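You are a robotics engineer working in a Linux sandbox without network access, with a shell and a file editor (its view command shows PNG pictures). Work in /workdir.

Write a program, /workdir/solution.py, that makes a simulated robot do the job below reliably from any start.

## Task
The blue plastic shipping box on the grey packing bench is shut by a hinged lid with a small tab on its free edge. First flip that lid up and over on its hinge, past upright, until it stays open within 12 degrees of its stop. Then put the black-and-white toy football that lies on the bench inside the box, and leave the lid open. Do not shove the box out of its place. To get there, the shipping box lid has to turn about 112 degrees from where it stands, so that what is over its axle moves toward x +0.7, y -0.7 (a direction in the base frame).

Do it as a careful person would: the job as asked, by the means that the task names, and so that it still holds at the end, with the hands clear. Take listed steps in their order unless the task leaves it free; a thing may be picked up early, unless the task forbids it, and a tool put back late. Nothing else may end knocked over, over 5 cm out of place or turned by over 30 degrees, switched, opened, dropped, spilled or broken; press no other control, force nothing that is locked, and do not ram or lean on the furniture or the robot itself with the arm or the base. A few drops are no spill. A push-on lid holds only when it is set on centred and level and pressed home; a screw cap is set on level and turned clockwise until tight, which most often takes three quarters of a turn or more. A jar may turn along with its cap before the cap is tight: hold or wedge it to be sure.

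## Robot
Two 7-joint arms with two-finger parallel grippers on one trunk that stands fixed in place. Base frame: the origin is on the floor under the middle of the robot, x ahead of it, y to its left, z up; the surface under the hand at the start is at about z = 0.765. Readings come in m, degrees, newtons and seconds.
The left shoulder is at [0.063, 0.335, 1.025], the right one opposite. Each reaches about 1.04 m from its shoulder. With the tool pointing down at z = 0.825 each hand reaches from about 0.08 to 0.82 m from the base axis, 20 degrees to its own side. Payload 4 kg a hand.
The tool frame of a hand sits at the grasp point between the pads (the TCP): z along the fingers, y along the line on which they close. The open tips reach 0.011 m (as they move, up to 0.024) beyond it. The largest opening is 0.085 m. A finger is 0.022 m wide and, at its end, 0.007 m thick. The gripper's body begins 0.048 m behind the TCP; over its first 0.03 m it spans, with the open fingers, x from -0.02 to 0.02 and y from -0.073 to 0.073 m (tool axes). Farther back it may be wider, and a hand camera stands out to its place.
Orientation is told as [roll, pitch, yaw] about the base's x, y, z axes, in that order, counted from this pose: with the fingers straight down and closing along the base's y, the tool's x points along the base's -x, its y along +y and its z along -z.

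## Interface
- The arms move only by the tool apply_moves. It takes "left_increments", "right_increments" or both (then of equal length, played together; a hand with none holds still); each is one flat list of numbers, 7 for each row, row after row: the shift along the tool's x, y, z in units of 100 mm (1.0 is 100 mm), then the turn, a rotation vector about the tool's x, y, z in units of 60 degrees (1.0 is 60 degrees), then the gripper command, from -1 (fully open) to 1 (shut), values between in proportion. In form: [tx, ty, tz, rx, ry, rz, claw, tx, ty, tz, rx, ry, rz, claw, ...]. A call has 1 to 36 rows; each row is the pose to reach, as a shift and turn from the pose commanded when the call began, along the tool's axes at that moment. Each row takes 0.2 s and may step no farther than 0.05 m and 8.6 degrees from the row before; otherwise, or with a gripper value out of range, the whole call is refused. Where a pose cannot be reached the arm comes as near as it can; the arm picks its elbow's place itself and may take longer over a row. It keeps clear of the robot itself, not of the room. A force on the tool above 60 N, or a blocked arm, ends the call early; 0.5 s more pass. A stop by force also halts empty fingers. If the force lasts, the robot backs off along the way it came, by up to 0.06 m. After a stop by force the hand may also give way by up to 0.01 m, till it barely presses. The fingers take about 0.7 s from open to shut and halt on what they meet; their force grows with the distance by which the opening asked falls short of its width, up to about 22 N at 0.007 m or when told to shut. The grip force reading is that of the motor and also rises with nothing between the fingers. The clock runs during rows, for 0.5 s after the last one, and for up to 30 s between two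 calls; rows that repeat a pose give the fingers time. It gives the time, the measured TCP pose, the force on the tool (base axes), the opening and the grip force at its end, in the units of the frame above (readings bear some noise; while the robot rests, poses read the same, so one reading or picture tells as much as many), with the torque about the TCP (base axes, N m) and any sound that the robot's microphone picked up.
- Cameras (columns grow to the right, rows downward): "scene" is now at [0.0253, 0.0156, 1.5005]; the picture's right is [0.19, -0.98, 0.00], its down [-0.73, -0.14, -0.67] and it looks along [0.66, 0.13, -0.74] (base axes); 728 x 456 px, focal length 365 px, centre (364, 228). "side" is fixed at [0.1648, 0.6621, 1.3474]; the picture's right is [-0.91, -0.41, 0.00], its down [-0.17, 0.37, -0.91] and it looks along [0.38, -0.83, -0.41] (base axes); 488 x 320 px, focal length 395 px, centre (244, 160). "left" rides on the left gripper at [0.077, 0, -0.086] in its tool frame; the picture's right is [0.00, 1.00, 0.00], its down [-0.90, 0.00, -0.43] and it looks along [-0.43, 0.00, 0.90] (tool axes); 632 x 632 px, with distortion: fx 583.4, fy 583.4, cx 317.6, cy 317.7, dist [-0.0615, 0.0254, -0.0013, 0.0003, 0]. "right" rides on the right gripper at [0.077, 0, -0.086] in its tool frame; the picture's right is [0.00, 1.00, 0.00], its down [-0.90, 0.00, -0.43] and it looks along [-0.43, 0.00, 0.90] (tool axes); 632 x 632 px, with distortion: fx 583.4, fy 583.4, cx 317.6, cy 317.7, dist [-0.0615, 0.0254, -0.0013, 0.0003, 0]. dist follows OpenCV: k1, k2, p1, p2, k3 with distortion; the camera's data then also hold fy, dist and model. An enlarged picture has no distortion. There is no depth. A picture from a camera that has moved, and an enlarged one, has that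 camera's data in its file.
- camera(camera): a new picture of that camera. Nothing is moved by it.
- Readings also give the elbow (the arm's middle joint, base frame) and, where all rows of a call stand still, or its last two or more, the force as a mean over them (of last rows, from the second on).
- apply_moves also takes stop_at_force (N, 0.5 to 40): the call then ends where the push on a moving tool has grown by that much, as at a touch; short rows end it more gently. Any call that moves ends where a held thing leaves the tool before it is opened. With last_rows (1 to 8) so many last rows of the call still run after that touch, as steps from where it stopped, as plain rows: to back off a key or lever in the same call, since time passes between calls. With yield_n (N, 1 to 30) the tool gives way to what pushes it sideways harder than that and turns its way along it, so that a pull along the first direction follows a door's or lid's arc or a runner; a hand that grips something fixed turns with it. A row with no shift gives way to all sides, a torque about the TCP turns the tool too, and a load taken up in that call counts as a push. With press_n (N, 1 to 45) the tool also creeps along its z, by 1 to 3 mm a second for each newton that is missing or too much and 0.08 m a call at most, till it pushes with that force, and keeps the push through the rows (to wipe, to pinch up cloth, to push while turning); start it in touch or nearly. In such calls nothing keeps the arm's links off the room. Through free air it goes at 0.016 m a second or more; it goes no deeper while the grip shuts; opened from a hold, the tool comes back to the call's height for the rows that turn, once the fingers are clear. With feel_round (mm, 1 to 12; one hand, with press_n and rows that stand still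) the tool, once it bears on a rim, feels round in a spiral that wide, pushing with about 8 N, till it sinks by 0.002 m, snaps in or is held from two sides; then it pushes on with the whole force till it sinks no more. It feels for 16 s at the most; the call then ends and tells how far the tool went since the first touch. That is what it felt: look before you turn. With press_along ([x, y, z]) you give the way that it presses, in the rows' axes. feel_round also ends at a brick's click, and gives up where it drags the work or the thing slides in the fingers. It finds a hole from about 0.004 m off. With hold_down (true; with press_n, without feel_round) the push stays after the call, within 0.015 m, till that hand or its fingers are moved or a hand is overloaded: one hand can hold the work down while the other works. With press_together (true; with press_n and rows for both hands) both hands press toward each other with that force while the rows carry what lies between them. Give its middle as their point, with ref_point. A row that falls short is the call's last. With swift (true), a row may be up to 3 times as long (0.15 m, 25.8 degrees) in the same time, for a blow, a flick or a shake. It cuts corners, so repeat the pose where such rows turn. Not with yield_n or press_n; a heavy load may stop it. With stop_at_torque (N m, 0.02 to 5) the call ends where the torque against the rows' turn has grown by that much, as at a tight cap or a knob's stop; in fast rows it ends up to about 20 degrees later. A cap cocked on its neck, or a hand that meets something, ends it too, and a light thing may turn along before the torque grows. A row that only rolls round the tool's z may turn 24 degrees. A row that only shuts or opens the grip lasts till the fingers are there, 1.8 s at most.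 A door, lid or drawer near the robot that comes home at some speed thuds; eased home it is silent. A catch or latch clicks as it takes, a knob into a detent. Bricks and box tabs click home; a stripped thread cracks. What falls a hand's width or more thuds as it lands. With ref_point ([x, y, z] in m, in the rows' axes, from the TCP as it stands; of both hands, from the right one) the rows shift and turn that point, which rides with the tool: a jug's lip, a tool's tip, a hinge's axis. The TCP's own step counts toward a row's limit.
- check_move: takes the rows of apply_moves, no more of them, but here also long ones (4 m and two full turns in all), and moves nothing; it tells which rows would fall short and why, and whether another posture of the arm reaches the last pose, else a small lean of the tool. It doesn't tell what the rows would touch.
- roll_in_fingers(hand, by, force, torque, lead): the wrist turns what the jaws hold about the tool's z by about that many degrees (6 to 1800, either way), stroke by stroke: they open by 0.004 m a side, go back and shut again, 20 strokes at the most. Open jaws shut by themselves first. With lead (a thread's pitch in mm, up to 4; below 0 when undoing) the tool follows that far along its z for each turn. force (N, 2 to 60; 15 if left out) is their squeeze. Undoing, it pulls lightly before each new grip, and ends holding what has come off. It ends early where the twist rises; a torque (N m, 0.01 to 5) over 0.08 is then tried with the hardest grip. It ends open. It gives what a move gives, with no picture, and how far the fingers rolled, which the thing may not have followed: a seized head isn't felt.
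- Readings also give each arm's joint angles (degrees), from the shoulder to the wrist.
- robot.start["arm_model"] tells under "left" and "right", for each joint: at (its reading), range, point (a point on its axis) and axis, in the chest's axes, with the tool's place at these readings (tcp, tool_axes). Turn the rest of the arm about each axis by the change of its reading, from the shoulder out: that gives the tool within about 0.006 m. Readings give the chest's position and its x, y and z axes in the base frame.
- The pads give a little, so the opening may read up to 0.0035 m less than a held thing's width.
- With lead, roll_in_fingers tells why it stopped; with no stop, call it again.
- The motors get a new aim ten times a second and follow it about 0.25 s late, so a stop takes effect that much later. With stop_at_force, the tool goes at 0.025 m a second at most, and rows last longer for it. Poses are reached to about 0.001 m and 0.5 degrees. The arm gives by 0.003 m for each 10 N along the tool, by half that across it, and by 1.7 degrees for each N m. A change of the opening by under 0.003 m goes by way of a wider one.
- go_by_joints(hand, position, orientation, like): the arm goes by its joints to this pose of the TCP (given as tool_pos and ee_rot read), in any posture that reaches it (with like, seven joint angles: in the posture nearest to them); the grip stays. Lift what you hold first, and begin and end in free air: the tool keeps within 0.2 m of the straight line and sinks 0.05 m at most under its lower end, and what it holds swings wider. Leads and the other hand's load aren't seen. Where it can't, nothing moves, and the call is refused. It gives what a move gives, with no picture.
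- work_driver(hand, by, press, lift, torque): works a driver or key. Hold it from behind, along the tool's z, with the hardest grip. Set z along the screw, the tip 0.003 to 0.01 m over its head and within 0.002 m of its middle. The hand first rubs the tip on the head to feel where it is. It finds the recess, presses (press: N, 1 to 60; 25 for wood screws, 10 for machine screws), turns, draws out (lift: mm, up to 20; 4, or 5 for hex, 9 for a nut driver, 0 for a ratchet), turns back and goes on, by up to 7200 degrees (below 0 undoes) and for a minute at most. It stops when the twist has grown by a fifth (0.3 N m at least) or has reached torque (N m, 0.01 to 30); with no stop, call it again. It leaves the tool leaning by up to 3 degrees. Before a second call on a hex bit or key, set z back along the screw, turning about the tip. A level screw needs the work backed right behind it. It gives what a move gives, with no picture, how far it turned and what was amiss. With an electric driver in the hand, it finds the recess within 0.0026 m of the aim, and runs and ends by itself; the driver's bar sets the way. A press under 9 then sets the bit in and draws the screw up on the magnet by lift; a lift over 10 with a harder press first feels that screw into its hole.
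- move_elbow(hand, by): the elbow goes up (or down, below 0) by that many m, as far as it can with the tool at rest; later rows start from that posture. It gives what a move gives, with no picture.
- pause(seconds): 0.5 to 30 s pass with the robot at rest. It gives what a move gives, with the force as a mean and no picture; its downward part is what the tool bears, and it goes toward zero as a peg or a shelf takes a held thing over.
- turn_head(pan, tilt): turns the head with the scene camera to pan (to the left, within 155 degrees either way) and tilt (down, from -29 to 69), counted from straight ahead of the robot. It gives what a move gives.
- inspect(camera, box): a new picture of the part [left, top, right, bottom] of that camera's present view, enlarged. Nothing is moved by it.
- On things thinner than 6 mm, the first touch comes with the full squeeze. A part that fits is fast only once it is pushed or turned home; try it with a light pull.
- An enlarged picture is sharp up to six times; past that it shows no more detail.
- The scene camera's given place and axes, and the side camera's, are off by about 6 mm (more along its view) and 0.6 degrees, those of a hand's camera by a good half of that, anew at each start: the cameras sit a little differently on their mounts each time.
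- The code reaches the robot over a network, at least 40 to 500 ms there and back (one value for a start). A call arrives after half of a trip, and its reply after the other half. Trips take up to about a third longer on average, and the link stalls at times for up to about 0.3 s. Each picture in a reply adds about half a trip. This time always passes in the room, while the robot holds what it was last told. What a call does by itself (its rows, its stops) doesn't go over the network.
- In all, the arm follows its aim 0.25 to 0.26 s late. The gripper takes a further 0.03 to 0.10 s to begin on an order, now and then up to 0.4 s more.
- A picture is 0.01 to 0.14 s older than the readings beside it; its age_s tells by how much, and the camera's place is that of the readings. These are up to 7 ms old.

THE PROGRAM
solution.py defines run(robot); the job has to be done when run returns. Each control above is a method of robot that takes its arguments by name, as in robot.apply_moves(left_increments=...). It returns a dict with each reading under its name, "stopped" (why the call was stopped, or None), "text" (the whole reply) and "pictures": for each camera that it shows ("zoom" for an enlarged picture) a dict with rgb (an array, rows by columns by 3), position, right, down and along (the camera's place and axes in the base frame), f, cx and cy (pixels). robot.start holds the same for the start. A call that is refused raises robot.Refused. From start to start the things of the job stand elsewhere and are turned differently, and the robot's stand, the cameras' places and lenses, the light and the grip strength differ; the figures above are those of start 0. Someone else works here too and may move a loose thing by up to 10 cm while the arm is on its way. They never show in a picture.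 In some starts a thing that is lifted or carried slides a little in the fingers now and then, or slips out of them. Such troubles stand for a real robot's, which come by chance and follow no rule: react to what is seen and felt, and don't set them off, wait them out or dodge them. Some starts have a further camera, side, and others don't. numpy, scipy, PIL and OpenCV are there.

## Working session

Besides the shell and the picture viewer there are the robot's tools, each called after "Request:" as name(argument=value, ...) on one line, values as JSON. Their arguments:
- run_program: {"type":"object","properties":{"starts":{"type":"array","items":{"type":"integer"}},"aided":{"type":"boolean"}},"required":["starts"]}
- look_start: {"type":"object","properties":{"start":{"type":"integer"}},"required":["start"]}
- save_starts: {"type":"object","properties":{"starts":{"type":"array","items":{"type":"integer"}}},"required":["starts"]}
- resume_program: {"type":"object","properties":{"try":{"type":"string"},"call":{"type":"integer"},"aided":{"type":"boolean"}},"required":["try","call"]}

Start 0 reads:
time_s: 0.0
left_tool_pos: [0.3383, 0.1644, 1.2137]
left_ee_rot: [0.0, 0.0, 0.0]
left_wrist_force: [-1.1, -0.3, 0.0]
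left_moment: [-0.01, -0.01, 0.01]
left_opening: 0.0854
left_grip_force: 0.0
left_joint angles: [31.8, 2.6, 1.4, 73.1, -0.1, 104.4, 149.6]
left_elbow: [0.077, 0.3245, 1.4461]
right_tool_pos: [0.4364, -0.1448, 1.1154]
right_ee_rot: [0.0, 0.0, 0.0]
right_wrist_force: [-0.4, -0.6, -0.5]
right_moment: [0.03, 0.01, -0.03]
right_opening: 0.0853
right_grip_force: 0.0
right_joint angles: [1.5, 17.8, -35.4, 75.9, 10.2, 89.5, 144.3]
right_elbow: [0.1832, -0.332, 1.4276]
chest position: [-0.0001, -0.0002, 1.0249]
chest axes: [[1.0, -0.0002, 0.0], [0.0002, 1.0, 0.0], [0.0, 0.0, 1.0]]
head pan, tilt: [10.9, 47.9]
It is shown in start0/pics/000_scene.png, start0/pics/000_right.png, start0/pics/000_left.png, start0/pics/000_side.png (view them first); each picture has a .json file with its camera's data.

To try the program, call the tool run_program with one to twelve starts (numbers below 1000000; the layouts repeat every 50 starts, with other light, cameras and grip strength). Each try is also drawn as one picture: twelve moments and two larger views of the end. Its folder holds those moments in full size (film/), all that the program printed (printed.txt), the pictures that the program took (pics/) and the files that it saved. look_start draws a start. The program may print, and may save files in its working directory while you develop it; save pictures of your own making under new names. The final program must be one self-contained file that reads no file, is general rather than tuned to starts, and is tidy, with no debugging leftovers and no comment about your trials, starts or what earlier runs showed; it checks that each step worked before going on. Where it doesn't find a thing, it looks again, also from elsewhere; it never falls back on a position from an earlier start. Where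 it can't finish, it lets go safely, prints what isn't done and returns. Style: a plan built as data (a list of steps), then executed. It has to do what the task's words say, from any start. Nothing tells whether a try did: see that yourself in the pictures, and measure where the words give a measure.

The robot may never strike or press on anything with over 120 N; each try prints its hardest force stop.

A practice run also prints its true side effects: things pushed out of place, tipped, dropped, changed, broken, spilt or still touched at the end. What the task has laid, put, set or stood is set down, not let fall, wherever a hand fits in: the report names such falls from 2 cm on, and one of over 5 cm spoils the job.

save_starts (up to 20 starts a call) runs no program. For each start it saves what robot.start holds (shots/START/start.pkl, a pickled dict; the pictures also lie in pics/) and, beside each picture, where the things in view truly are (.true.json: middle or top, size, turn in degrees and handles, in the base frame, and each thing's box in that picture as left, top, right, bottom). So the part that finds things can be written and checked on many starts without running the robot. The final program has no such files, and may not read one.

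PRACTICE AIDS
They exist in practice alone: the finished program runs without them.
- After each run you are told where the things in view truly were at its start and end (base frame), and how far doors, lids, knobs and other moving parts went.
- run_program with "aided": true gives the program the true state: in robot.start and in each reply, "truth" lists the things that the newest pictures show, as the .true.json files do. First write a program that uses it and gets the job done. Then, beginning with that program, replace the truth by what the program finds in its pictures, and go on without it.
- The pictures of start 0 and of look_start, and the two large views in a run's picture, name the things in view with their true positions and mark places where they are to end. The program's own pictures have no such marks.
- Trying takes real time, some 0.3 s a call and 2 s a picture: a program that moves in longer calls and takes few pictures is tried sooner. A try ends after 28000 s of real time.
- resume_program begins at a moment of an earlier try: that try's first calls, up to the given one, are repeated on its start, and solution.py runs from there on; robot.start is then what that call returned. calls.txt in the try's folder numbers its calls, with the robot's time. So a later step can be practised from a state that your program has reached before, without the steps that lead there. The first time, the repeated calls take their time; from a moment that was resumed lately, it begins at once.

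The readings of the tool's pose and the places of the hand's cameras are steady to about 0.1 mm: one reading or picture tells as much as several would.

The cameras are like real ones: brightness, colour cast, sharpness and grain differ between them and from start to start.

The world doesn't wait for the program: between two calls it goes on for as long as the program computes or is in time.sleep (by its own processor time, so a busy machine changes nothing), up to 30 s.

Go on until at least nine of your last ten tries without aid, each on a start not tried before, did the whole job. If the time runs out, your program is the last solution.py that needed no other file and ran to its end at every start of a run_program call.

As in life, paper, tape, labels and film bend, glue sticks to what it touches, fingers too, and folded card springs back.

```bash
cd /workdir; ls -laR . | head -50; cat start0/pics/*.json; nproc; python3 -c "import sys, cv2, scipy, numpy; print(sys.version, cv2.__version__, scipy.__version__, numpy.__version__)"
```

```text
.:
total 16
drwxr-xr-x  4 agent agent 4096 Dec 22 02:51 .
drwxr-xr-x 22 root  root  4096 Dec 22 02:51 ..
drwxr-xr-x  2 agent agent 4096 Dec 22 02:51 pics
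drwxr-xr-x  3 agent agent 4096 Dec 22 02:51 start0

./pics:
total 8
drwxr-xr-x 2 agent agent 4096 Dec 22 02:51 .
drwxr-xr-x 4 agent agent 4096 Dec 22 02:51 ..

./start0:
total 12
drwxr-xr-x 3 agent agent 4096 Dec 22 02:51 .
drwxr-xr-x 4 agent agent 4096 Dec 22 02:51 ..
drwxr-xr-x 2 agent agent 4096 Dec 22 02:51 pics

./start0/pics:
total 1540
drwxr-xr-x 2 agent agent   4096 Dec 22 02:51 .
drwxr-xr-x 3 agent agent   4096 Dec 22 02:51 ..
-rw-r--r-- 1 agent agent    271 Jan  1  1970 000_left.json
-rw-r--r-- 1 agent agent 410514 Jan  1  1970 000_left.png
-rw-r--r-- 1 agent agent    274 Jan  1  1970 000_right.json
-rw-r--r-- 1 agent agent 413333 Jan  1  1970 000_right.png
-rw-r--r-- 1 agent agent    198 Jan  1  1970 000_scene.json
-rw-r--r-- 1 agent agent 495965 Jan  1  1970 000_scene.png
-rw-r--r-- 1 agent agent    199 Jan  1  1970 000_side.json
-rw-r--r-- 1 agent agent 221195 Jan  1  1970 000_side.png
{"position": [0.2611, 0.1648, 1.2995], "right": [0.0, 1.0, 0.0002], "down": [0.9029, -0.0001, 0.4298], "along": [0.4298, 0.0001, -0.9029], "f": 583.4, "cx": 317.6, "cy": 317.7, "fy": 583.4, "dist": [-0.0615, 0.0254, -0.0013, 0.0003, 0], "model": "radial", "age_s": 0.032}{"position": [0.3597, -0.145, 1.2015], "right": [0.0001, 1.0, 0.0002], "down": [0.9028, -0.0001, 0.4301], "along": [0.4301, 0.0002, -0.9028], "f": 583.4, "cx": 317.6, "cy": 317.7, "fy": 583.4, "dist": [-0.0615, 0.0254, -0.0013, 0.0003, 0], "model": "radial", "age_s": 0.042}{"position": [0.0253, 0.0156, 1.5005], "right": [0.1881, -0.9821, 0.0], "down": [-0.7283, -0.1395, -0.6709], "along": [0.6589, 0.1262, -0.7415], "f": 364.9, "cx": 364.0, "cy": 228.0, "age_s": 0.038}{"position": [0.1648, 0.6621, 1.3474], "right": [-0.9106, -0.4133, 0.0], "down": [-0.1701, 0.3749, -0.9113], "along": [0.3767, -0.8299, -0.4117],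 "f": 395.1, "cx": 244.0, "cy": 160.0, "age_s": 0.041}2
3.13.15 (main, Aug  5 2026, 12:25:43) [GCC 15.3.0] 4.12.0 1.16.1 2.3.5
```

View /workdir/start0/pics/000_scene.png

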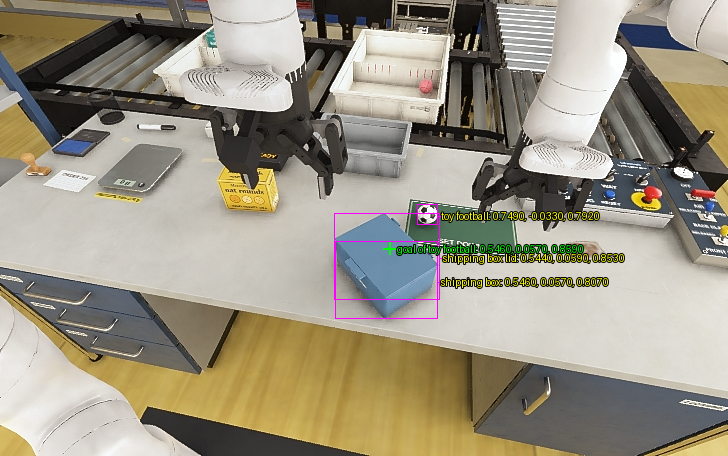

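View /workdir/start0/pics/000_right.png

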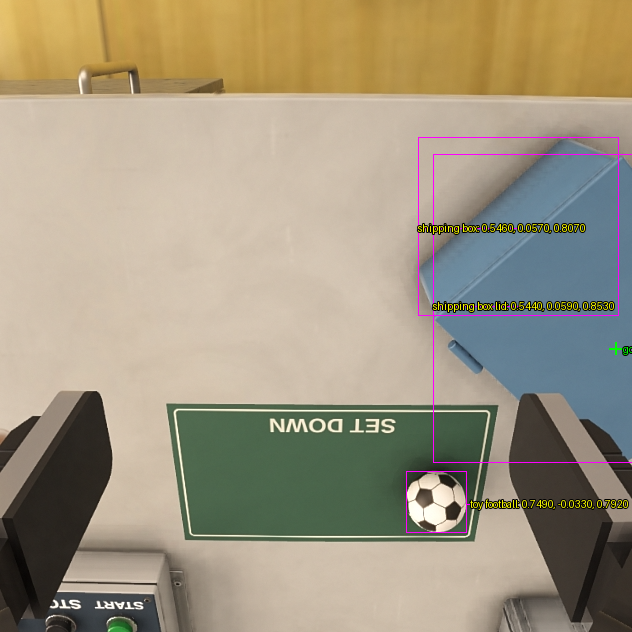

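View /workdir/start0/pics/000_left.png

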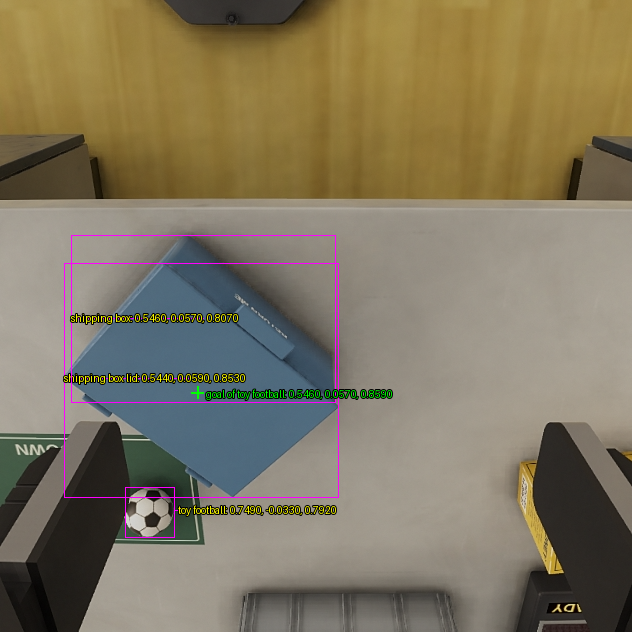

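View /workdir/start0/pics/000_side.png

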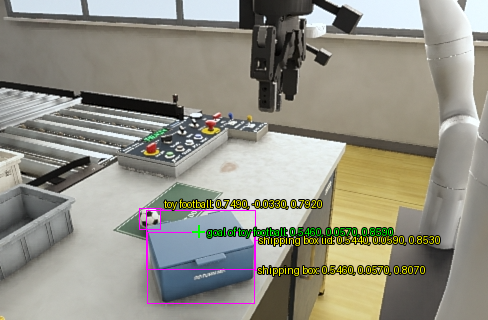

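Request:
save_starts(starts=[0,1,2,3,4,5,6,7,8,9,10,11,12,13,14,15,16,17,18,19])

```text
shots/0: start.pkl, pics/000_scene.true.json, pics/000_right.true.json, pics/000_left.true.json, pics/000_side.true.json
shots/1: start.pkl, pics/000_scene.true.json, pics/000_right.true.json, pics/000_left.true.json, pics/000_side.true.json
shots/2: start.pkl, pics/000_scene.true.json, pics/000_right.true.json, pics/000_left.true.json, pics/000_side.true.json
shots/3: start.pkl, pics/000_scene.true.json, pics/000_right.true.json, pics/000_left.true.json, pics/000_side.true.json
shots/4: start.pkl, pics/000_scene.true.json, pics/000_right.true.json, pics/000_left.true.json, pics/000_side.true.json
shots/5: start.pkl, pics/000_scene.true.json, pics/000_right.true.json, pics/000_left.true.json, pics/000_side.true.json
shots/6: start.pkl, pics/000_scene.true.json, pics/000_right.true.json, pics/000_left.true.json, pics/000_side.true.json
shots/7: start.pkl, pics/000_scene.true.json, pics/000_right.true.json, pics/000_left.true.json, pics/000_side.true.json
shots/8: start.pkl, pics/000_scene.true.json, pics/000_right.true.json, pics/000_left.true.json, pics/000_side.true.json
shots/9: start.pkl, pics/000_scene.true.json, pics/000_right.true.json, pics/000_left.true.json, pics/000_side.true.json
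shots/10: start.pkl, pics/000_scene.true.json, pics/000_right.true.json, pics/000_left.true.json, pics/000_side.true.json
shots/11: start.pkl, pics/000_scene.true.json, pics/000_right.true.json, pics/000_left.true.json, pics/000_side.true.json
shots/12: start.pkl, pics/000_scene.true.json, pics/000_right.true.json, pics/000_left.true.json, pics/000_side.true.json
shots/13: start.pkl, pics/000_scene.true.json, pics/000_right.true.json, pics/000_left.true.json, pics/000_side.true.json
shots/14: start.pkl, pics/000_scene.true.json, pics/000_right.true.json, pics/000_left.true.json, pics/000_side.true.json
shots/15: start.pkl, pics/000_scene.true.json, pics/000_right.true.json, pics/000_left.true.json, pics/000_side.true.json
shots/16: start.pkl, pics/000_scene.true.json, pics/000_right.true.json, pics/000_left.true.json, pics/000_side.true.json
shots/17: start.pkl, pics/000_scene.true.json, pics/000_right.true.json, pics/000_left.true.json, pics/000_side.true.json
shots/18: start.pkl, pics/000_scene.true.json, pics/000_right.true.json, pics/000_left.true.json, pics/000_side.true.json
shots/19: start.pkl, pics/000_scene.true.json, pics/000_right.true.json, pics/000_left.true.json, pics/000_side.true.json
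```

```bash
cd /workdir; ls shots/0 shots/0/pics; cat shots/0/pics/*.true.json; python3 -c "
import pickle, numpy as np
d=pickle.load(open('shots/0/start.pkl','rb'))
def show(v,ind=0):
    if isinstance(v,dict):
        for k,x in v.items():
            if isinstance(x,dict):
                print(' '*ind+str(k)+':'); show(x,ind+2)
            elif isinstance(x,np.ndarray) and x.size>20: print(' '*ind+str(k),x.shape,x.dtype)
            else: print(' '*ind+repr(k),repr(x))
show(d)
"
```

```text
shots/0:
pics
start.pkl

shots/0/pics:
000_left.json
000_left.png
000_left.true.json
000_right.json
000_right.png
000_right.true.json
000_scene.json
000_scene.png
000_scene.true.json
000_side.json
000_side.png
000_side.true.json
{"time_s": 0.0, "things": [{"name": "shipping box lid", "centre": [0.544, 0.059, 0.853], "handles": [[0.484, 0.116, 0.853]], "moves": "turns", "axis": [0.69, 0.72, 0.0], "pivot": [0.603, 0.002, 0.852], "now": -0.0, "shut_open": [0.0, 112.0], "box": [64, 263, 338, 497]}, {"name": "toy football", "centre": [0.749, -0.033, 0.792], "size": [0.055, 0.055, 0.055], "yaw": -140.0, "tilt": 0, "foot_top_z": [0.765, 0.82], "box": [125, 487, 174, 537]}, {"name": "shipping box", "centre": [0.546, 0.057, 0.807], "size": [0.2, 0.15, 0.085], "yaw": -134.0, "tilt": 0, "foot_top_z": [0.765, 0.85], "box": [71, 235, 335, 402]}]}{"time_s": 0.0, "things": [{"name": "shipping box lid", "centre": [0.544, 0.059, 0.853], "handles": [[0.484, 0.116, 0.853]], "moves": "turns", "axis": [0.69, 0.72, 0.0], "pivot": [0.603, 0.002, 0.852], "now": -0.0, "shut_open": [0.0, 112.0], "box": [433, 154, 641, 462]}, {"name": "toy football", "centre": [0.749, -0.033, 0.792], "size": [0.055, 0.055, 0.055], "yaw": -140.0, "tilt": 0, "foot_top_z": [0.765, 0.82], "box": [406, 471, 466, 532]}, {"name":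 "shipping box", "centre": [0.546, 0.057, 0.807], "size": [0.2, 0.15, 0.085], "yaw": -134.0, "tilt": 0, "foot_top_z": [0.765, 0.85], "box": [418, 137, 618, 315]}]}{"time_s": 0.0, "things": [{"name": "shipping box lid", "centre": [0.544, 0.059, 0.853], "handles": [[0.484, 0.116, 0.853]], "moves": "turns", "axis": [0.69, 0.72, 0.0], "pivot": [0.603, 0.002, 0.852], "now": -0.0, "shut_open": [0.0, 112.0], "box": [334, 213, 439, 299]}, {"name": "toy football", "centre": [0.749, -0.033, 0.792], "size": [0.055, 0.055, 0.055], "yaw": -140.0, "tilt": 0, "foot_top_z": [0.765, 0.82], "box": [417, 204, 437, 224]}, {"name": "shipping box", "centre": [0.546, 0.057, 0.807], "size": [0.2, 0.15, 0.085], "yaw": -134.0, "tilt": 0, "foot_top_z": [0.765, 0.85], "box": [335, 241, 437, 318]}]}{"time_s": 0.0, "things": [{"name": "shipping box lid", "centre": [0.544, 0.059, 0.853], "handles": [[0.484, 0.116, 0.853]], "moves": "turns", "axis": [0.69, 0.72, 0.0], "pivot": [0.603, 0.002, 0.852], "now": -0.0, "shut_open": [0.0, 112.0], "box": [146, 210, 255, 269]}, {"name": "toy football", "centre": [0.749, -0.033, 0.792], "size": [0.055, 0.055, 0.055], "yaw": -140.0, "tilt": 0, "foot_top_z": [0.765, 0.82], "box": [139, 208, 160, 229]}, {"name": "shipping box", "centre": [0.546, 0.057, 0.807], "size": [0.2, 0.15, 0.085], "yaw": -134.0, "tilt": 0, "foot_top_z": [0.765, 0.85], "box": [147, 232, 254, 303]}]}'stopped' None
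'text' 'time_s: 0.0\nleft_tool_pos: [0.3383, 0.1644, 1.2137]\nleft_ee_rot: [0.0, 0.0, 0.0]\nleft_wrist_force: [-1.1, -0.3, 0.0]\nleft_moment: [-0.01, -0.01, 0.01]\nleft_opening: 0.0854\nleft_grip_force: 0.0\nleft_joint angles: [31.8, 2.6, 1.4, 73.1, -0.1, 104.4, 149.6]\nleft_elbow: [0.077, 0.3245, 1.4461]\nright_tool_pos: [0.4364, -0.1448, 1.1154]\nright_ee_rot: [0.0, 0.0, 0.0]\nright_wrist_force: [-0.4, -0.6, -0.5]\nright_moment: [0.03, 0.01, -0.03]\nright_opening: 0.0853\nright_grip_force: 0.0\nright_joint angles: [1.5, 17.8, -35.4, 75.9, 10.2, 89.5, 144.3]\nright_elbow: [0.1832, -0.332, 1.4276]\nchest position: [-0.0001, -0.0002, 1.0249]\nchest axes: [[1.0, -0.0002, 0.0], [0.0002, 1.0, 0.0], [0.0, 0.0, 1.0]]\nhead pan, tilt: [10.9, 47.9]'
'time_s' 0.0
'left_tool_pos' [0.3383, 0.1644, 1.2137]
'left_ee_rot' [0.0, 0.0, 0.0]
'left_wrist_force' [-1.1, -0.3, 0.0]
'left_moment' [-0.01, -0.01, 0.01]
'left_opening' 0.0854
'left_grip_force' 0.0
'left_joint angles' [31.8, 2.6, 1.4, 73.1, -0.1, 104.4, 149.6]
'left_elbow' [0.077, 0.3245, 1.4461]
'right_tool_pos' [0.4364, -0.1448, 1.1154]
'right_ee_rot' [0.0, 0.0, 0.0]
'right_wrist_force' [-0.4, -0.6, -0.5]
'right_moment' [0.03, 0.01, -0.03]
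'right_opening' 0.0853
'right_grip_force' 0.0
'right_joint angles' [1.5, 17.8, -35.4, 75.9, 10.2, 89.5, 144.3]
'right_elbow' [0.1832, -0.332, 1.4276]
'chest position' [-0.0001, -0.0002, 1.0249]
'chest axes' [[1.0, -0.0002, 0.0], [0.0002, 1.0, 0.0], [0.0, 0.0, 1.0]]
'head pan, tilt' [10.9, 47.9]
pictures:
  scene:
    'position' array([0.0253, 0.0156, 1.5005])
    'right' array([ 0.1881, -0.9821,  0.    ])
    'down' array([-0.7283, -0.1395, -0.6709])
    'along' array([ 0.6589,  0.1262, -0.7415])
    'f' 364.9
    'cx' 364.0
    'cy' 228.0
    'age_s' 0.038
    rgb (456, 728, 3) uint8
  right:
    'position' array([ 0.3597, -0.145 ,  1.2015])
    'right' array([1.e-04, 1.e+00, 2.e-04])
    'down' array([ 9.028e-01, -1.000e-04,  4.301e-01])
    'along' array([ 4.301e-01,  2.000e-04, -9.028e-01])
    'f' 583.4
    'cx' 317.6
    'cy' 317.7
    'fy' 583.4
    'dist' array([-0.0615,  0.0254, -0.0013,  0.0003,  0.    ])
    'model' 'radial'
    'age_s' 0.042
    rgb (632, 632, 3) uint8
  left:
    'position' array([0.2611, 0.1648, 1.2995])
    'right' array([0.e+00, 1.e+00, 2.e-04])
    'down' array([ 9.029e-01, -1.000e-04,  4.298e-01])
    'along' array([ 4.298e-01,  1.000e-04, -9.029e-01])
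    'f' 583.4
    'cx' 317.6
    'cy' 317.7
    'fy' 583.4
    'dist' array([-0.0615,  0.0254, -0.0013,  0.0003,  0.    ])
    'model' 'radial'
    'age_s' 0.032
    rgb (632, 632, 3) uint8
  side:
    'position' array([0.1648, 0.6621, 1.3474])
    'right' array([-0.9106, -0.4133,  0.    ])
    'down' array([-0.1701,  0.3749, -0.9113])
    'along' array([ 0.3767, -0.8299, -0.4117])
    'f' 395.1
    'cx' 244.0
    'cy' 160.0
    'age_s' 0.041
    rgb (320, 488, 3) uint8
arm_model:
  left:
    'at' [31.83, 2.57, 1.43, 73.06, -0.06, 104.37, 149.6]
    'range' [[-175.0, 175.0], [-126.0, 126.0], [-175.0, 175.0], [2.0, 145.0], [-175.0, 175.0], [-117.0, 117.0], [-175.0, 175.0]]
    'point' [[0.06, 0.33, -0.1284], [0.0628, 0.3346, 0.0], [0.0742, 0.335, 0.2102], [0.079, 0.3245, 0.4203], [0.2499, 0.2168, 0.4721], [0.3383, 0.1647, 0.4984], [0.3382, 0.1646, 0.3309]]
    'axis' [[0.0, 0.0, -1.0], [0.5274, 0.8496, 0.0], [0.0381, -0.0236, 0.999], [0.506, 0.8625, 0.0011], [0.8354, -0.4904, 0.2483], [0.5062, 0.8624, 0.0002], [0.0002, 0.0001, -1.0]]
    'slides' [False, False, False, False, False, False, False]
    'tcp' [0.3383, 0.1646, 0.1889]
    'tool_axes' [[-1.0, 0.0002, -0.0002], [0.0002, 1.0, 0.0001], [0.0002, 0.0001, -1.0]]
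  right:
    'at' [1.49, 17.75, -35.39, 75.9, 10.17, 89.48, 144.33]
    'range' [[-175.0, 175.0], [-126.0, 126.0], [-175.0, 175.0], [2.0, 145.0], [-175.0, 175.0], [-117.0, 117.0], [-175.0, 175.0]]
    'point' [[0.06, -0.33, -0.1284], [0.0601, -0.3354, 0.0], [0.1244, -0.3401, 0.2004], [0.1849, -0.3333, 0.4019], [0.3506, -0.2067, 0.4011], [0.4366, -0.1448, 0.4001], [0.4365, -0.1447, 0.2327]]
    'axis' [[0.0, 0.0, 1.0], [-0.026, 0.9997, 0.0], [-0.3048, -0.0079, -0.9524], [-0.5725, 0.8007, 0.1766], [-0.8125, -0.5829, 0.0091], [-0.583, 0.8125, 0.0], [-0.0001, -0.0001, 1.0]]
    'slides' [False, False, False, False, False, False, False]
    'tcp' [0.4365, -0.1446, 0.0906]
    'tool_axes' [[-1.0, 0.0002, -0.0001], [0.0002, 1.0, 0.0001], [0.0001, 0.0001, -1.0]]
```

Request:
save_starts(starts=[20,21,22,23,24,25,26,27,28,29])

```text
shots/20: start.pkl, pics/000_scene.true.json, pics/000_right.true.json, pics/000_left.true.json, pics/000_side.true.json
shots/21: start.pkl, pics/000_scene.true.json, pics/000_right.true.json, pics/000_left.true.json, pics/000_side.true.json
shots/22: start.pkl, pics/000_scene.true.json, pics/000_right.true.json, pics/000_left.true.json, pics/000_side.true.json
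shots/23: start.pkl, pics/000_scene.true.json, pics/000_right.true.json, pics/000_left.true.json, pics/000_side.true.json
shots/24: start.pkl, pics/000_scene.true.json, pics/000_right.true.json, pics/000_left.true.json, pics/000_side.true.json
shots/25: start.pkl, pics/000_scene.true.json, pics/000_right.true.json, pics/000_left.true.json, pics/000_side.true.json
shots/26: start.pkl, pics/000_scene.true.json, pics/000_right.true.json, pics/000_left.true.json, pics/000_side.true.json
shots/27: start.pkl, pics/000_scene.true.json, pics/000_right.true.json, pics/000_left.true.json, pics/000_side.true.json
shots/28: start.pkl, pics/000_scene.true.json, pics/000_right.true.json, pics/000_left.true.json, pics/000_side.true.json
shots/29: start.pkl, pics/000_scene.true.json, pics/000_right.true.json, pics/000_left.true.json, pics/000_side.true.json
```

```bash
cd /workdir; mkdir -p dev; cat > dev/summ.py <<'E'
import pickle, json, glob, sys, numpy as np, os
for s in sorted(int(x) for x in os.listdir('shots')):
    d=pickle.load(open(f'shots/{s}/start.pkl','rb'))
    T={}
    seen={}
    for f in glob.glob(f'shots/{s}/pics/*.true.json'):
        for t in json.load(open(f))['things']:
            T[t['name']]=t; seen.setdefault(t['name'],[]).append(f.split('_')[-1][:2])
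    b=T.get('shipping box');l=T.get('shipping box lid');f=T.get('toy football')
    print(s,list(T) if len(T)!=3 else '', 'box',b['centre'],b['size'],b['yaw'],b['foot_top_z'],'| lid',l['handles'],l['pivot'],l['axis'],l['now'],l['shut_open'],'| ball',f and (f['centre'],f['size'][0]), seen.get('toy football'))
    print('     L',d['left_tool_pos'],d['left_ee_rot'],'R',d['right_tool_pos'],d['right_ee_rot'],d['head pan, tilt'],d['chest position'],list(d['pictures']))
E
python3 dev/summ.py
```

```text
0  box [0.546, 0.057, 0.807] [0.2, 0.15, 0.085] -134.0 [0.765, 0.85] | lid [[0.484, 0.116, 0.853]] [0.603, 0.002, 0.852] [0.69, 0.72, 0.0] -0.0 [0.0, 112.0] | ball ([0.749, -0.033, 0.792], 0.055) ['si', 'sc', 'ri', 'le']
     L [0.3383, 0.1644, 1.2137] [0.0, 0.0, 0.0] R [0.4364, -0.1448, 1.1154] [0.0, 0.0, 0.0] [10.9, 47.9] [-0.0001, -0.0002, 1.0249] ['scene', 'right', 'left', 'side']
1  box [0.468, 0.189, 0.807] [0.2, 0.15, 0.085] 44.0 [0.765, 0.85] | lid [[0.528, 0.127, 0.853]] [0.413, 0.246, 0.852] [-0.72, -0.69, 0.0] -0.0 [0.0, 112.0] | ball ([0.541, -0.059, 0.792], 0.055) ['si', 'sc', 'ri', 'le']
     L [0.4038, 0.364, 1.159] [0.0, 0.0, 0.0] R [0.4538, -0.0743, 1.1156] [0.1, 0.0, 0.0] [2.2, 47.6] [0.0001, -0.0001, 1.0248] ['scene', 'right', 'left', 'side']
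2  box [0.635, 0.09, 0.807] [0.2, 0.15, 0.085] -4.0 [0.765, 0.85] | lid [[0.629, 0.004, 0.853]] [0.64, 0.169, 0.852] [-1.0, 0.06, 0.0] -0.0 [0.0, 112.0] | ball ([0.453, -0.32, 0.792], 0.055) ['si', 'sc', 'ri', 'le']
     L [0.35, 0.1384, 1.2111] [0.0, 0.0, 0.0] R [0.3622, -0.102, 1.1715] [0.0, 0.0, 0.0] [7.7, 51.6] [-0.0, 0.0, 1.0245] ['scene', 'right', 'left', 'side']
3  box [0.594, 0.396, 0.807] [0.2, 0.15, 0.085] -145.0 [0.765, 0.85] | lid [[0.545, 0.467, 0.853]] [0.639, 0.331, 0.852] [0.82, 0.57, 0.0] -0.0 [0.0, 112.0] | ball ([0.37, 0.063, 0.792], 0.055) ['si', 'sc', 'ri', 'le']
     L [0.2962, 0.3515, 1.2334] [0.0, 0.0, 0.0] R [0.3732, 0.0483, 1.1154] [0.0, 0.0, 0.0] [38.2, 47.5] [0.0, -0.0003, 1.0248] ['scene', 'right', 'left', 'side']
4  box [0.809, -0.024, 0.807] [0.2, 0.15, 0.085] 86.0 [0.765, 0.85] | lid [[0.895, -0.03, 0.853]] [0.73, -0.019, 0.852] [-0.07, -1.0, 0.0] -0.0 [0.0, 112.0] | ball ([0.46, -0.18, 0.792], 0.055) ['si', 'sc', 'ri', 'le']
     L [0.4477, 0.1059, 1.1156] [0.0, 0.0, 0.0] R [0.3444, -0.1511, 1.1617] [0.0, 0.0, 0.0] [-11.0, 43.9] [-0.0001, 0.0001, 1.0248] ['scene', 'right', 'left', 'side']
5  box [0.58, 0.117, 0.807] [0.2, 0.15, 0.085] 22.0 [0.765, 0.85] | lid [[0.612, 0.037, 0.853]] [0.551, 0.19, 0.852] [-0.93, -0.37, 0.0] -0.0 [0.0, 112.0] | ball ([0.788, -0.158, 0.792], 0.055) ['si', 'sc', 'ri', 'le']
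     L [0.379, 0.2603, 1.1364] [0.1, 0.0, 0.0] R [0.3689, -0.073, 1.1942] [0.0, 0.0, 0.0] [2.4, 59.0] [0.0002, 0.0, 1.0248] ['scene', 'right', 'left', 'side']
6  box [0.521, 0.157, 0.807] [0.2, 0.15, 0.085] 4.0 [0.765, 0.85] | lid [[0.527, 0.071, 0.853]] [0.515, 0.236, 0.852] [-1.0, -0.07, 0.0] -0.0 [0.0, 112.0] | ball ([0.791, -0.072, 0.792], 0.055) ['si', 'sc', 'ri', 'le']
     L [0.3692, 0.274, 1.1768] [0.0, 0.0, 0.0] R [0.373, -0.0493, 1.1888] [0.1, 0.0, -0.1] [-0.3, 56.8] [0.0001, 0.0002, 1.0249] ['scene', 'right', 'left', 'side']
7  box [0.503, 0.082, 0.807] [0.2, 0.15, 0.085] -52.0 [0.765, 0.85] | lid [[0.435, 0.029, 0.853]] [0.565, 0.131, 0.852] [-0.62, 0.79, 0.0] -0.0 [0.0, 112.0] | ball ([0.688, -0.381, 0.792], 0.055) ['si', 'sc', 'ri', 'le']
     L [0.3328, 0.1754, 1.1866] [0.0, 0.0, 0.0] R [0.3309, -0.1788, 1.2064] [0.0, 0.0, 0.0] [-2.1, 54.3] [-0.0, -0.0, 1.0248] ['scene', 'right', 'left', 'side']
8  box [0.853, 0.13, 0.807] [0.2, 0.15, 0.085] -163.0 [0.765, 0.85] | lid [[0.828, 0.212, 0.853]] [0.876, 0.055, 0.852] [0.96, 0.3, 0.0] -0.0 [0.0, 112.0] | ball ([0.39, -0.228, 0.792], 0.055) ['si', 'sc', 'ri', 'le']
     L [0.3339, 0.1733, 1.1816] [0.0, 0.0, 0.0] R [0.3551, -0.124, 1.1581] [0.0, 0.0, 0.0] [3.2, 51.8] [0.0001, -0.0001, 1.0248] ['scene', 'right', 'left', 'side']
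9  box [0.695, 0.231, 0.807] [0.2, 0.15, 0.085] -136.0 [0.765, 0.85] | lid [[0.635, 0.293, 0.853]] [0.75, 0.174, 0.852] [0.72, 0.7, 0.0] -0.0 [0.0, 112.0] | ball ([0.588, 0.024, 0.792], 0.055) ['si', 'sc', 'ri', 'le']
     L [0.4055, 0.3621, 1.1673] [0.0, -0.1, 0.0] R [0.3738, -0.0421, 1.1724] [0.0, 0.0, 0.0] [18.6, 52.6] [-0.0, -0.0, 1.0247] ['scene', 'right', 'left', 'side']
10  box [0.588, -0.026, 0.807] [0.2, 0.15, 0.085] -101.0 [0.765, 0.85] | lid [[0.504, -0.009, 0.853]] [0.665, -0.042, 0.852] [0.2, 0.98, 0.0] -0.0 [0.0, 112.0] | ball ([0.757, -0.16, 0.792], 0.055) ['si', 'sc', 'ri', 'le']
     L [0.448, 0.1028, 1.1154] [0.0, 0.0, 0.0] R [0.3951, -0.2351, 1.1463] [0.0, 0.0, 0.0] [-22.6, 39.3] [-0.0001, 0.0002, 1.0248] ['scene', 'right', 'left', 'side']
11  box [0.408, -0.094, 0.807] [0.2, 0.15, 0.085] -92.0 [0.765, 0.85] | lid [[0.322, -0.091, 0.853]] [0.487, -0.097, 0.852] [0.03, 1.0, 0.0] -0.0 [0.0, 112.0] | ball ([0.683, -0.284, 0.792], 0.055) ['si', 'sc', 'ri', 'le']
     L [0.3674, 0.0819, 1.1676] [-0.1, 0.0, 0.0] R [0.3836, -0.2534, 1.1983] [0.0, 0.0, 0.0] [-13.8, 59.1] [0.0002, 0.0002, 1.0247] ['scene', 'right', 'left', 'side']
12  box [0.659, 0.14, 0.807] [0.2, 0.15, 0.085] 30.0 [0.765, 0.85] | lid [[0.702, 0.065, 0.853]] [0.62, 0.208, 0.852] [-0.87, -0.5, 0.0] -0.0 [0.0, 112.0] | ball ([0.459, 0.269, 0.792], 0.055) ['si', 'sc', 'ri', 'le']
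     L [0.3831, 0.2545, 1.1698] [0.0, 0.0, 0.0] R [0.3717, -0.0582, 1.1944] [0.0, 0.0, 0.0] [10.7, 46.1] [-0.0, 0.0001, 1.0248] ['scene', 'right', 'left', 'side']
13  box [0.716, 0.183, 0.807] [0.2, 0.15, 0.085] 9.0 [0.765, 0.85] | lid [[0.729, 0.098, 0.853]] [0.704, 0.261, 0.852] [-0.99, -0.15, 0.0] -0.0 [0.0, 112.0] | ball ([0.55, -0.26, 0.792], 0.055) ['si', 'sc', 'ri', 'le']
     L [0.3921, 0.2396, 1.1721] [0.0, 0.0, 0.0] R [0.4504, -0.0937, 1.1154] [0.0, 0.0, 0.0] [0.0, 44.1] [0.0001, 0.0, 1.0248] ['scene', 'right', 'left', 'side']
14  box [0.724, 0.094, 0.807] [0.2, 0.15, 0.085] -96.0 [0.765, 0.85] | lid [[0.638, 0.102, 0.853]] [0.803, 0.086, 0.852] [0.1, 1.0, 0.0] -0.0 [0.0, 112.0] | ball ([0.55, -0.154, 0.792], 0.055) ['si', 'sc', 'ri', 'le']
     L [0.4066, 0.2145, 1.1157] [0.0, -0.1, 0.0] R [0.4386, -0.1369, 1.1155] [0.0, 0.0, 0.0] [8.5, 52.5] [0.0, -0.0001, 1.0249] ['scene', 'right', 'left', 'side']
15  box [0.594, 0.037, 0.807] [0.2, 0.15, 0.085] -4.0 [0.765, 0.85] | lid [[0.588, -0.049, 0.853]] [0.599, 0.116, 0.852] [-1.0, 0.06, 0.0] -0.0 [0.0, 112.0] | ball ([0.517, -0.427, 0.792], 0.055) ['si', 'sc', 'ri', 'le']
     L [0.3566, 0.1204, 1.2072] [0.0, 0.0, 0.0] R [0.3424, -0.1557, 1.1959] [0.0, 0.0, 0.0] [-10.2, 46.7] [0.0001, -0.0, 1.0247] ['scene', 'right', 'left', 'side']
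16  box [0.663, 0.062, 0.807] [0.2, 0.15, 0.085] -108.0 [0.765, 0.85] | lid [[0.581, 0.088, 0.853]] [0.738, 0.038, 0.852] [0.3, 0.95, 0.0] -0.0 [0.0, 112.0] | ball ([0.524, -0.316, 0.792], 0.055) ['si', 'sc', 'ri', 'le']
     L [0.354, 0.1271, 1.1904] [0.0, 0.0, 0.0] R [0.4245, -0.1767, 1.1545] [0.0, 0.0, 0.0] [2.5, 49.8] [0.0001, -0.0, 1.0248] ['scene', 'right', 'left', 'side']
17  box [0.641, 0.164, 0.807] [0.2, 0.15, 0.085] 143.0 [0.765, 0.85] | lid [[0.693, 0.232, 0.853]] [0.593, 0.101, 0.852] [0.8, -0.6, 0.0] -0.0 [0.0, 112.0] | ball ([0.653, -0.353, 0.792], 0.055) ['si', 'sc', 'ri', 'le']
     L [0.3963, 0.2334, 1.1425] [0.0, -0.1, 0.0] R [0.3634, -0.0976, 1.1394] [0.0, 0.0, 0.0] [-14.5, 43.5] [0.0001, -0.0, 1.0247] ['scene', 'right', 'left', 'side']
18  box [0.543, 0.418, 0.807] [0.2, 0.15, 0.085] 32.0 [0.765, 0.85] | lid [[0.588, 0.345, 0.853]] [0.501, 0.485, 0.852] [-0.85, -0.53, 0.0] -0.0 [0.0, 112.0] | ball ([0.69, -0.005, 0.792], 0.055) ['si', 'sc', 'ri', 'le']
     L [0.2723, 0.3706, 1.2291] [0.0, 0.0, 0.0] R [0.3708, 0.0641, 1.1435] [0.0, 0.0, 0.0] [23.3, 43.9] [-0.0002, 0.0, 1.0247] ['scene', 'right', 'left', 'side']
19  box [0.643, 0.107, 0.807] [0.2, 0.15, 0.085] 30.0 [0.765, 0.85] | lid [[0.686, 0.033, 0.853]] [0.603, 0.175, 0.852] [-0.86, -0.5, 0.0] -0.0 [0.0, 112.0] | ball ([0.505, -0.091, 0.792], 0.055) ['si', 'sc', 'ri', 'le']
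     L [0.3923, 0.2407, 1.1655] [0.0, -0.1, 0.0] R [0.3568, -0.1191, 1.1551] [0.0, 0.0, 0.0] [0.9, 40.4] [0.0, -0.0001, 1.0246] ['scene', 'right', 'left', 'side']
20  box [0.652, 0.074, 0.807] [0.2, 0.15, 0.085] 119.0 [0.765, 0.85] | lid [[0.727, 0.116, 0.853]] [0.583, 0.035, 0.852] [0.49, -0.87, 0.0] -0.0 [0.0, 112.0] | ball ([0.478, 0.175, 0.792], 0.055) ['si', 'sc', 'ri', 'le']
     L [0.4079, 0.2123, 1.1584] [0.0, 0.0, 0.0] R [0.3653, -0.0899, 1.1913] [0.0, 0.0, 0.0] [-15.7, 49.7] [0.0002, 0.0002, 1.0249] ['scene', 'right', 'left', 'side']
21  box [0.747, 0.24, 0.807] [0.2, 0.15, 0.085] 66.0 [0.765, 0.85] | lid [[0.825, 0.205, 0.853]] [0.675, 0.272, 0.852] [-0.41, -0.91, 0.0] -0.0 [0.0, 112.0] | ball ([0.747, -0.203, 0.792], 0.055) ['si', 'sc', 'ri', 'le']
     L [0.3702, 0.2725, 1.1971] [0.0, 0.0, 0.0] R [0.4466, -0.1089, 1.1156] [0.0, 0.0, 0.0] [-9.2, 55.9] [0.0002, 0.0002, 1.0248] ['scene', 'right', 'left', 'side']
22  box [0.458, 0.039, 0.807] [0.2, 0.15, 0.085] -137.0 [0.765, 0.85] | lid [[0.399, 0.102, 0.853]] [0.512, -0.019, 0.852] [0.73, 0.69, 0.0] -0.0 [0.0, 112.0] | ball ([0.522, -0.287, 0.792], 0.055) ['si', 'sc', 'ri', 'le']
     L [0.4226, 0.1813, 1.1154] [0.0, 0.0, 0.0] R [0.3421, -0.1561, 1.1682] [0.0, 0.0, 0.0] [10.2, 62.7] [0.0001, 0.0, 1.0247] ['scene', 'right', 'left', 'side']
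23  box [0.573, 0.176, 0.807] [0.2, 0.15, 0.085] -47.0 [0.765, 0.85] | lid [[0.51, 0.117, 0.853]] [0.631, 0.23, 0.852] [-0.68, 0.73, 0.0] -0.0 [0.0, 112.0] | ball ([0.428, -0.162, 0.792], 0.055) ['si', 'sc', 'ri', 'le']
     L [0.3765, 0.2643, 1.1406] [0.0, -0.1, 0.0] R [0.4508, -0.0913, 1.1154] [0.0, 0.0, 0.0] [16.8, 58.0] [0.0001, 0.0001, 1.0247] ['scene', 'right', 'left', 'side']
24  box [0.606, -0.069, 0.807] [0.2, 0.15, 0.085] -101.0 [0.765, 0.85] | lid [[0.522, -0.053, 0.853]] [0.684, -0.084, 0.852] [0.19, 0.98, 0.0] -0.0 [0.0, 112.0] | ball ([0.558, -0.355, 0.792], 0.055) ['si', 'sc', 'ri', 'le']
     L [0.446, 0.1123, 1.1154] [0.0, 0.0, 0.0] R [0.3648, -0.2803, 1.1761] [0.0, 0.0, -0.1] [-4.8, 41.2] [0.0001, -0.0, 1.0248] ['scene', 'right', 'left', 'side']
25  box [0.575, 0.067, 0.807] [0.2, 0.15, 0.085] -19.0 [0.765, 0.85] | lid [[0.547, -0.014, 0.853]] [0.601, 0.141, 0.852] [-0.94, 0.33, 0.0] -0.0 [0.0, 112.0] | ball ([0.694, -0.131, 0.792], 0.055) ['si', 'sc', 'ri', 'le']
     L [0.326, 0.1877, 1.1905] [0.0, 0.0, 0.0] R [0.3644, -0.0939, 1.1548] [0.0, 0.0, 0.0] [-13.5, 48.3] [-0.0, 0.0, 1.0246] ['scene', 'right', 'left', 'side']
26  box [0.522, 0.344, 0.807] [0.2, 0.15, 0.085] -20.0 [0.765, 0.85] | lid [[0.493, 0.263, 0.853]] [0.549, 0.418, 0.852] [-0.94, 0.34, 0.0] -0.0 [0.0, 112.0] | ball ([0.513, -0.024, 0.792], 0.055) ['si', 'sc', 'ri', 'le']
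     L [0.312, 0.4449, 1.144] [0.0, 0.0, 0.0] R [0.4596, 0.0128, 1.1401] [0.1, -0.1, 0.0] [20.6, 55.5] [0.0, -0.0, 1.025] ['scene', 'right', 'left', 'side']
27  box [0.638, -0.077, 0.807] [0.2, 0.15, 0.085] 47.0 [0.765, 0.85] | lid [[0.7, -0.136, 0.853]] [0.581, -0.023, 0.852] [-0.69, -0.73, 0.0] -0.0 [0.0, 112.0] | ball ([0.624, -0.309, 0.792], 0.055) ['si', 'sc', 'ri', 'le']
     L [0.4541, 0.071, 1.1155] [0.0, 0.0, 0.0] R [0.323, -0.193, 1.2074] [0.0, 0.0, 0.0] [-23.7, 46.9] [0.0001, -0.0001, 1.0249] ['scene', 'right', 'left', 'side']
28  box [0.502, 0.305, 0.807] [0.2, 0.15, 0.085] 139.0 [0.765, 0.85] | lid [[0.559, 0.37, 0.853]] [0.45, 0.245, 0.852] [0.75, -0.66, 0.0] -0.0 [0.0, 112.0] | ball ([0.687, -0.051, 0.792], 0.055) ['si', 'sc', 'ri', 'le']
     L [0.4108, 0.474, 1.153] [0.0, 0.0, 0.0] R [0.3757, -0.0157, 1.1721] [0.1, 0.0, 0.0] [28.4, 46.4] [0.0002, 0.0, 1.0247] ['scene', 'right', 'left', 'side']
29  box [0.647, 0.32, 0.807] [0.2, 0.15, 0.085] 41.0 [0.765, 0.85] | lid [[0.704, 0.255, 0.853]] [0.595, 0.379, 0.852] [-0.75, -0.66, 0.0] -0.0 [0.0, 112.0] | ball ([0.713, 0.085, 0.792], 0.055) ['si', 'sc', 'ri', 'le']
     L [0.3949, 0.3733, 1.1979] [0.0, 0.0, 0.0] R [0.3747, 0.0341, 1.1159] [0.1, 0.0, 0.0] [32.6, 42.1] [-0.0001, 0.0001, 1.0247] ['scene', 'right', 'left', 'side']
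```

```bash
cd /workdir; cat > dev/mont.py <<'E'
import sys, cv2, numpy as np
def montage(files, cols, out, scale=1.0, labels=None):
    ims=[cv2.imread(f) if isinstance(f,str) else f for f in files]
    ims=[cv2.resize(i,None,fx=scale,fy=scale,interpolation=cv2.INTER_AREA) for i in ims]
    h=max(i.shape[0] for i in ims); w=max(i.shape[1] for i in ims)
    rows=(len(ims)+cols-1)//cols
    M=np.zeros((rows*h,cols*w,3),np.uint8)
    for k,i in enumerate(ims):
        r,c=divmod(k,cols); M[r*h:r*h+i.shape[0],c*w:c*w+i.shape[1]]=i
        if labels: cv2.putText(M,str(labels[k]),(c*w+4,r*h+18),0,0.6,(0,0,255),2)
    cv2.imwrite(out,M)
if __name__=='__main__':
    out,cols,scale=sys.argv[1],int(sys.argv[2]),float(sys.argv[3])
    montage(sys.argv[4:],cols,out,scale,[f.replace('shots/','').replace('/pics/000','')[-24:] for f in sys.argv[4:]])
E
python3 dev/mont.py dev/m1.png 3 0.9 $(for i in 1 2 3 4 5 6 7 8 9 10 11 12; do echo shots/$i/pics/000_scene.png; done)
python3 dev/mont.py dev/m2.png 3 0.9 $(for i in 13 14 15 16 17 18 19 20 21 22 23 24; do echo shots/$i/pics/000_scene.png; done)
```

```text
(no output)
```

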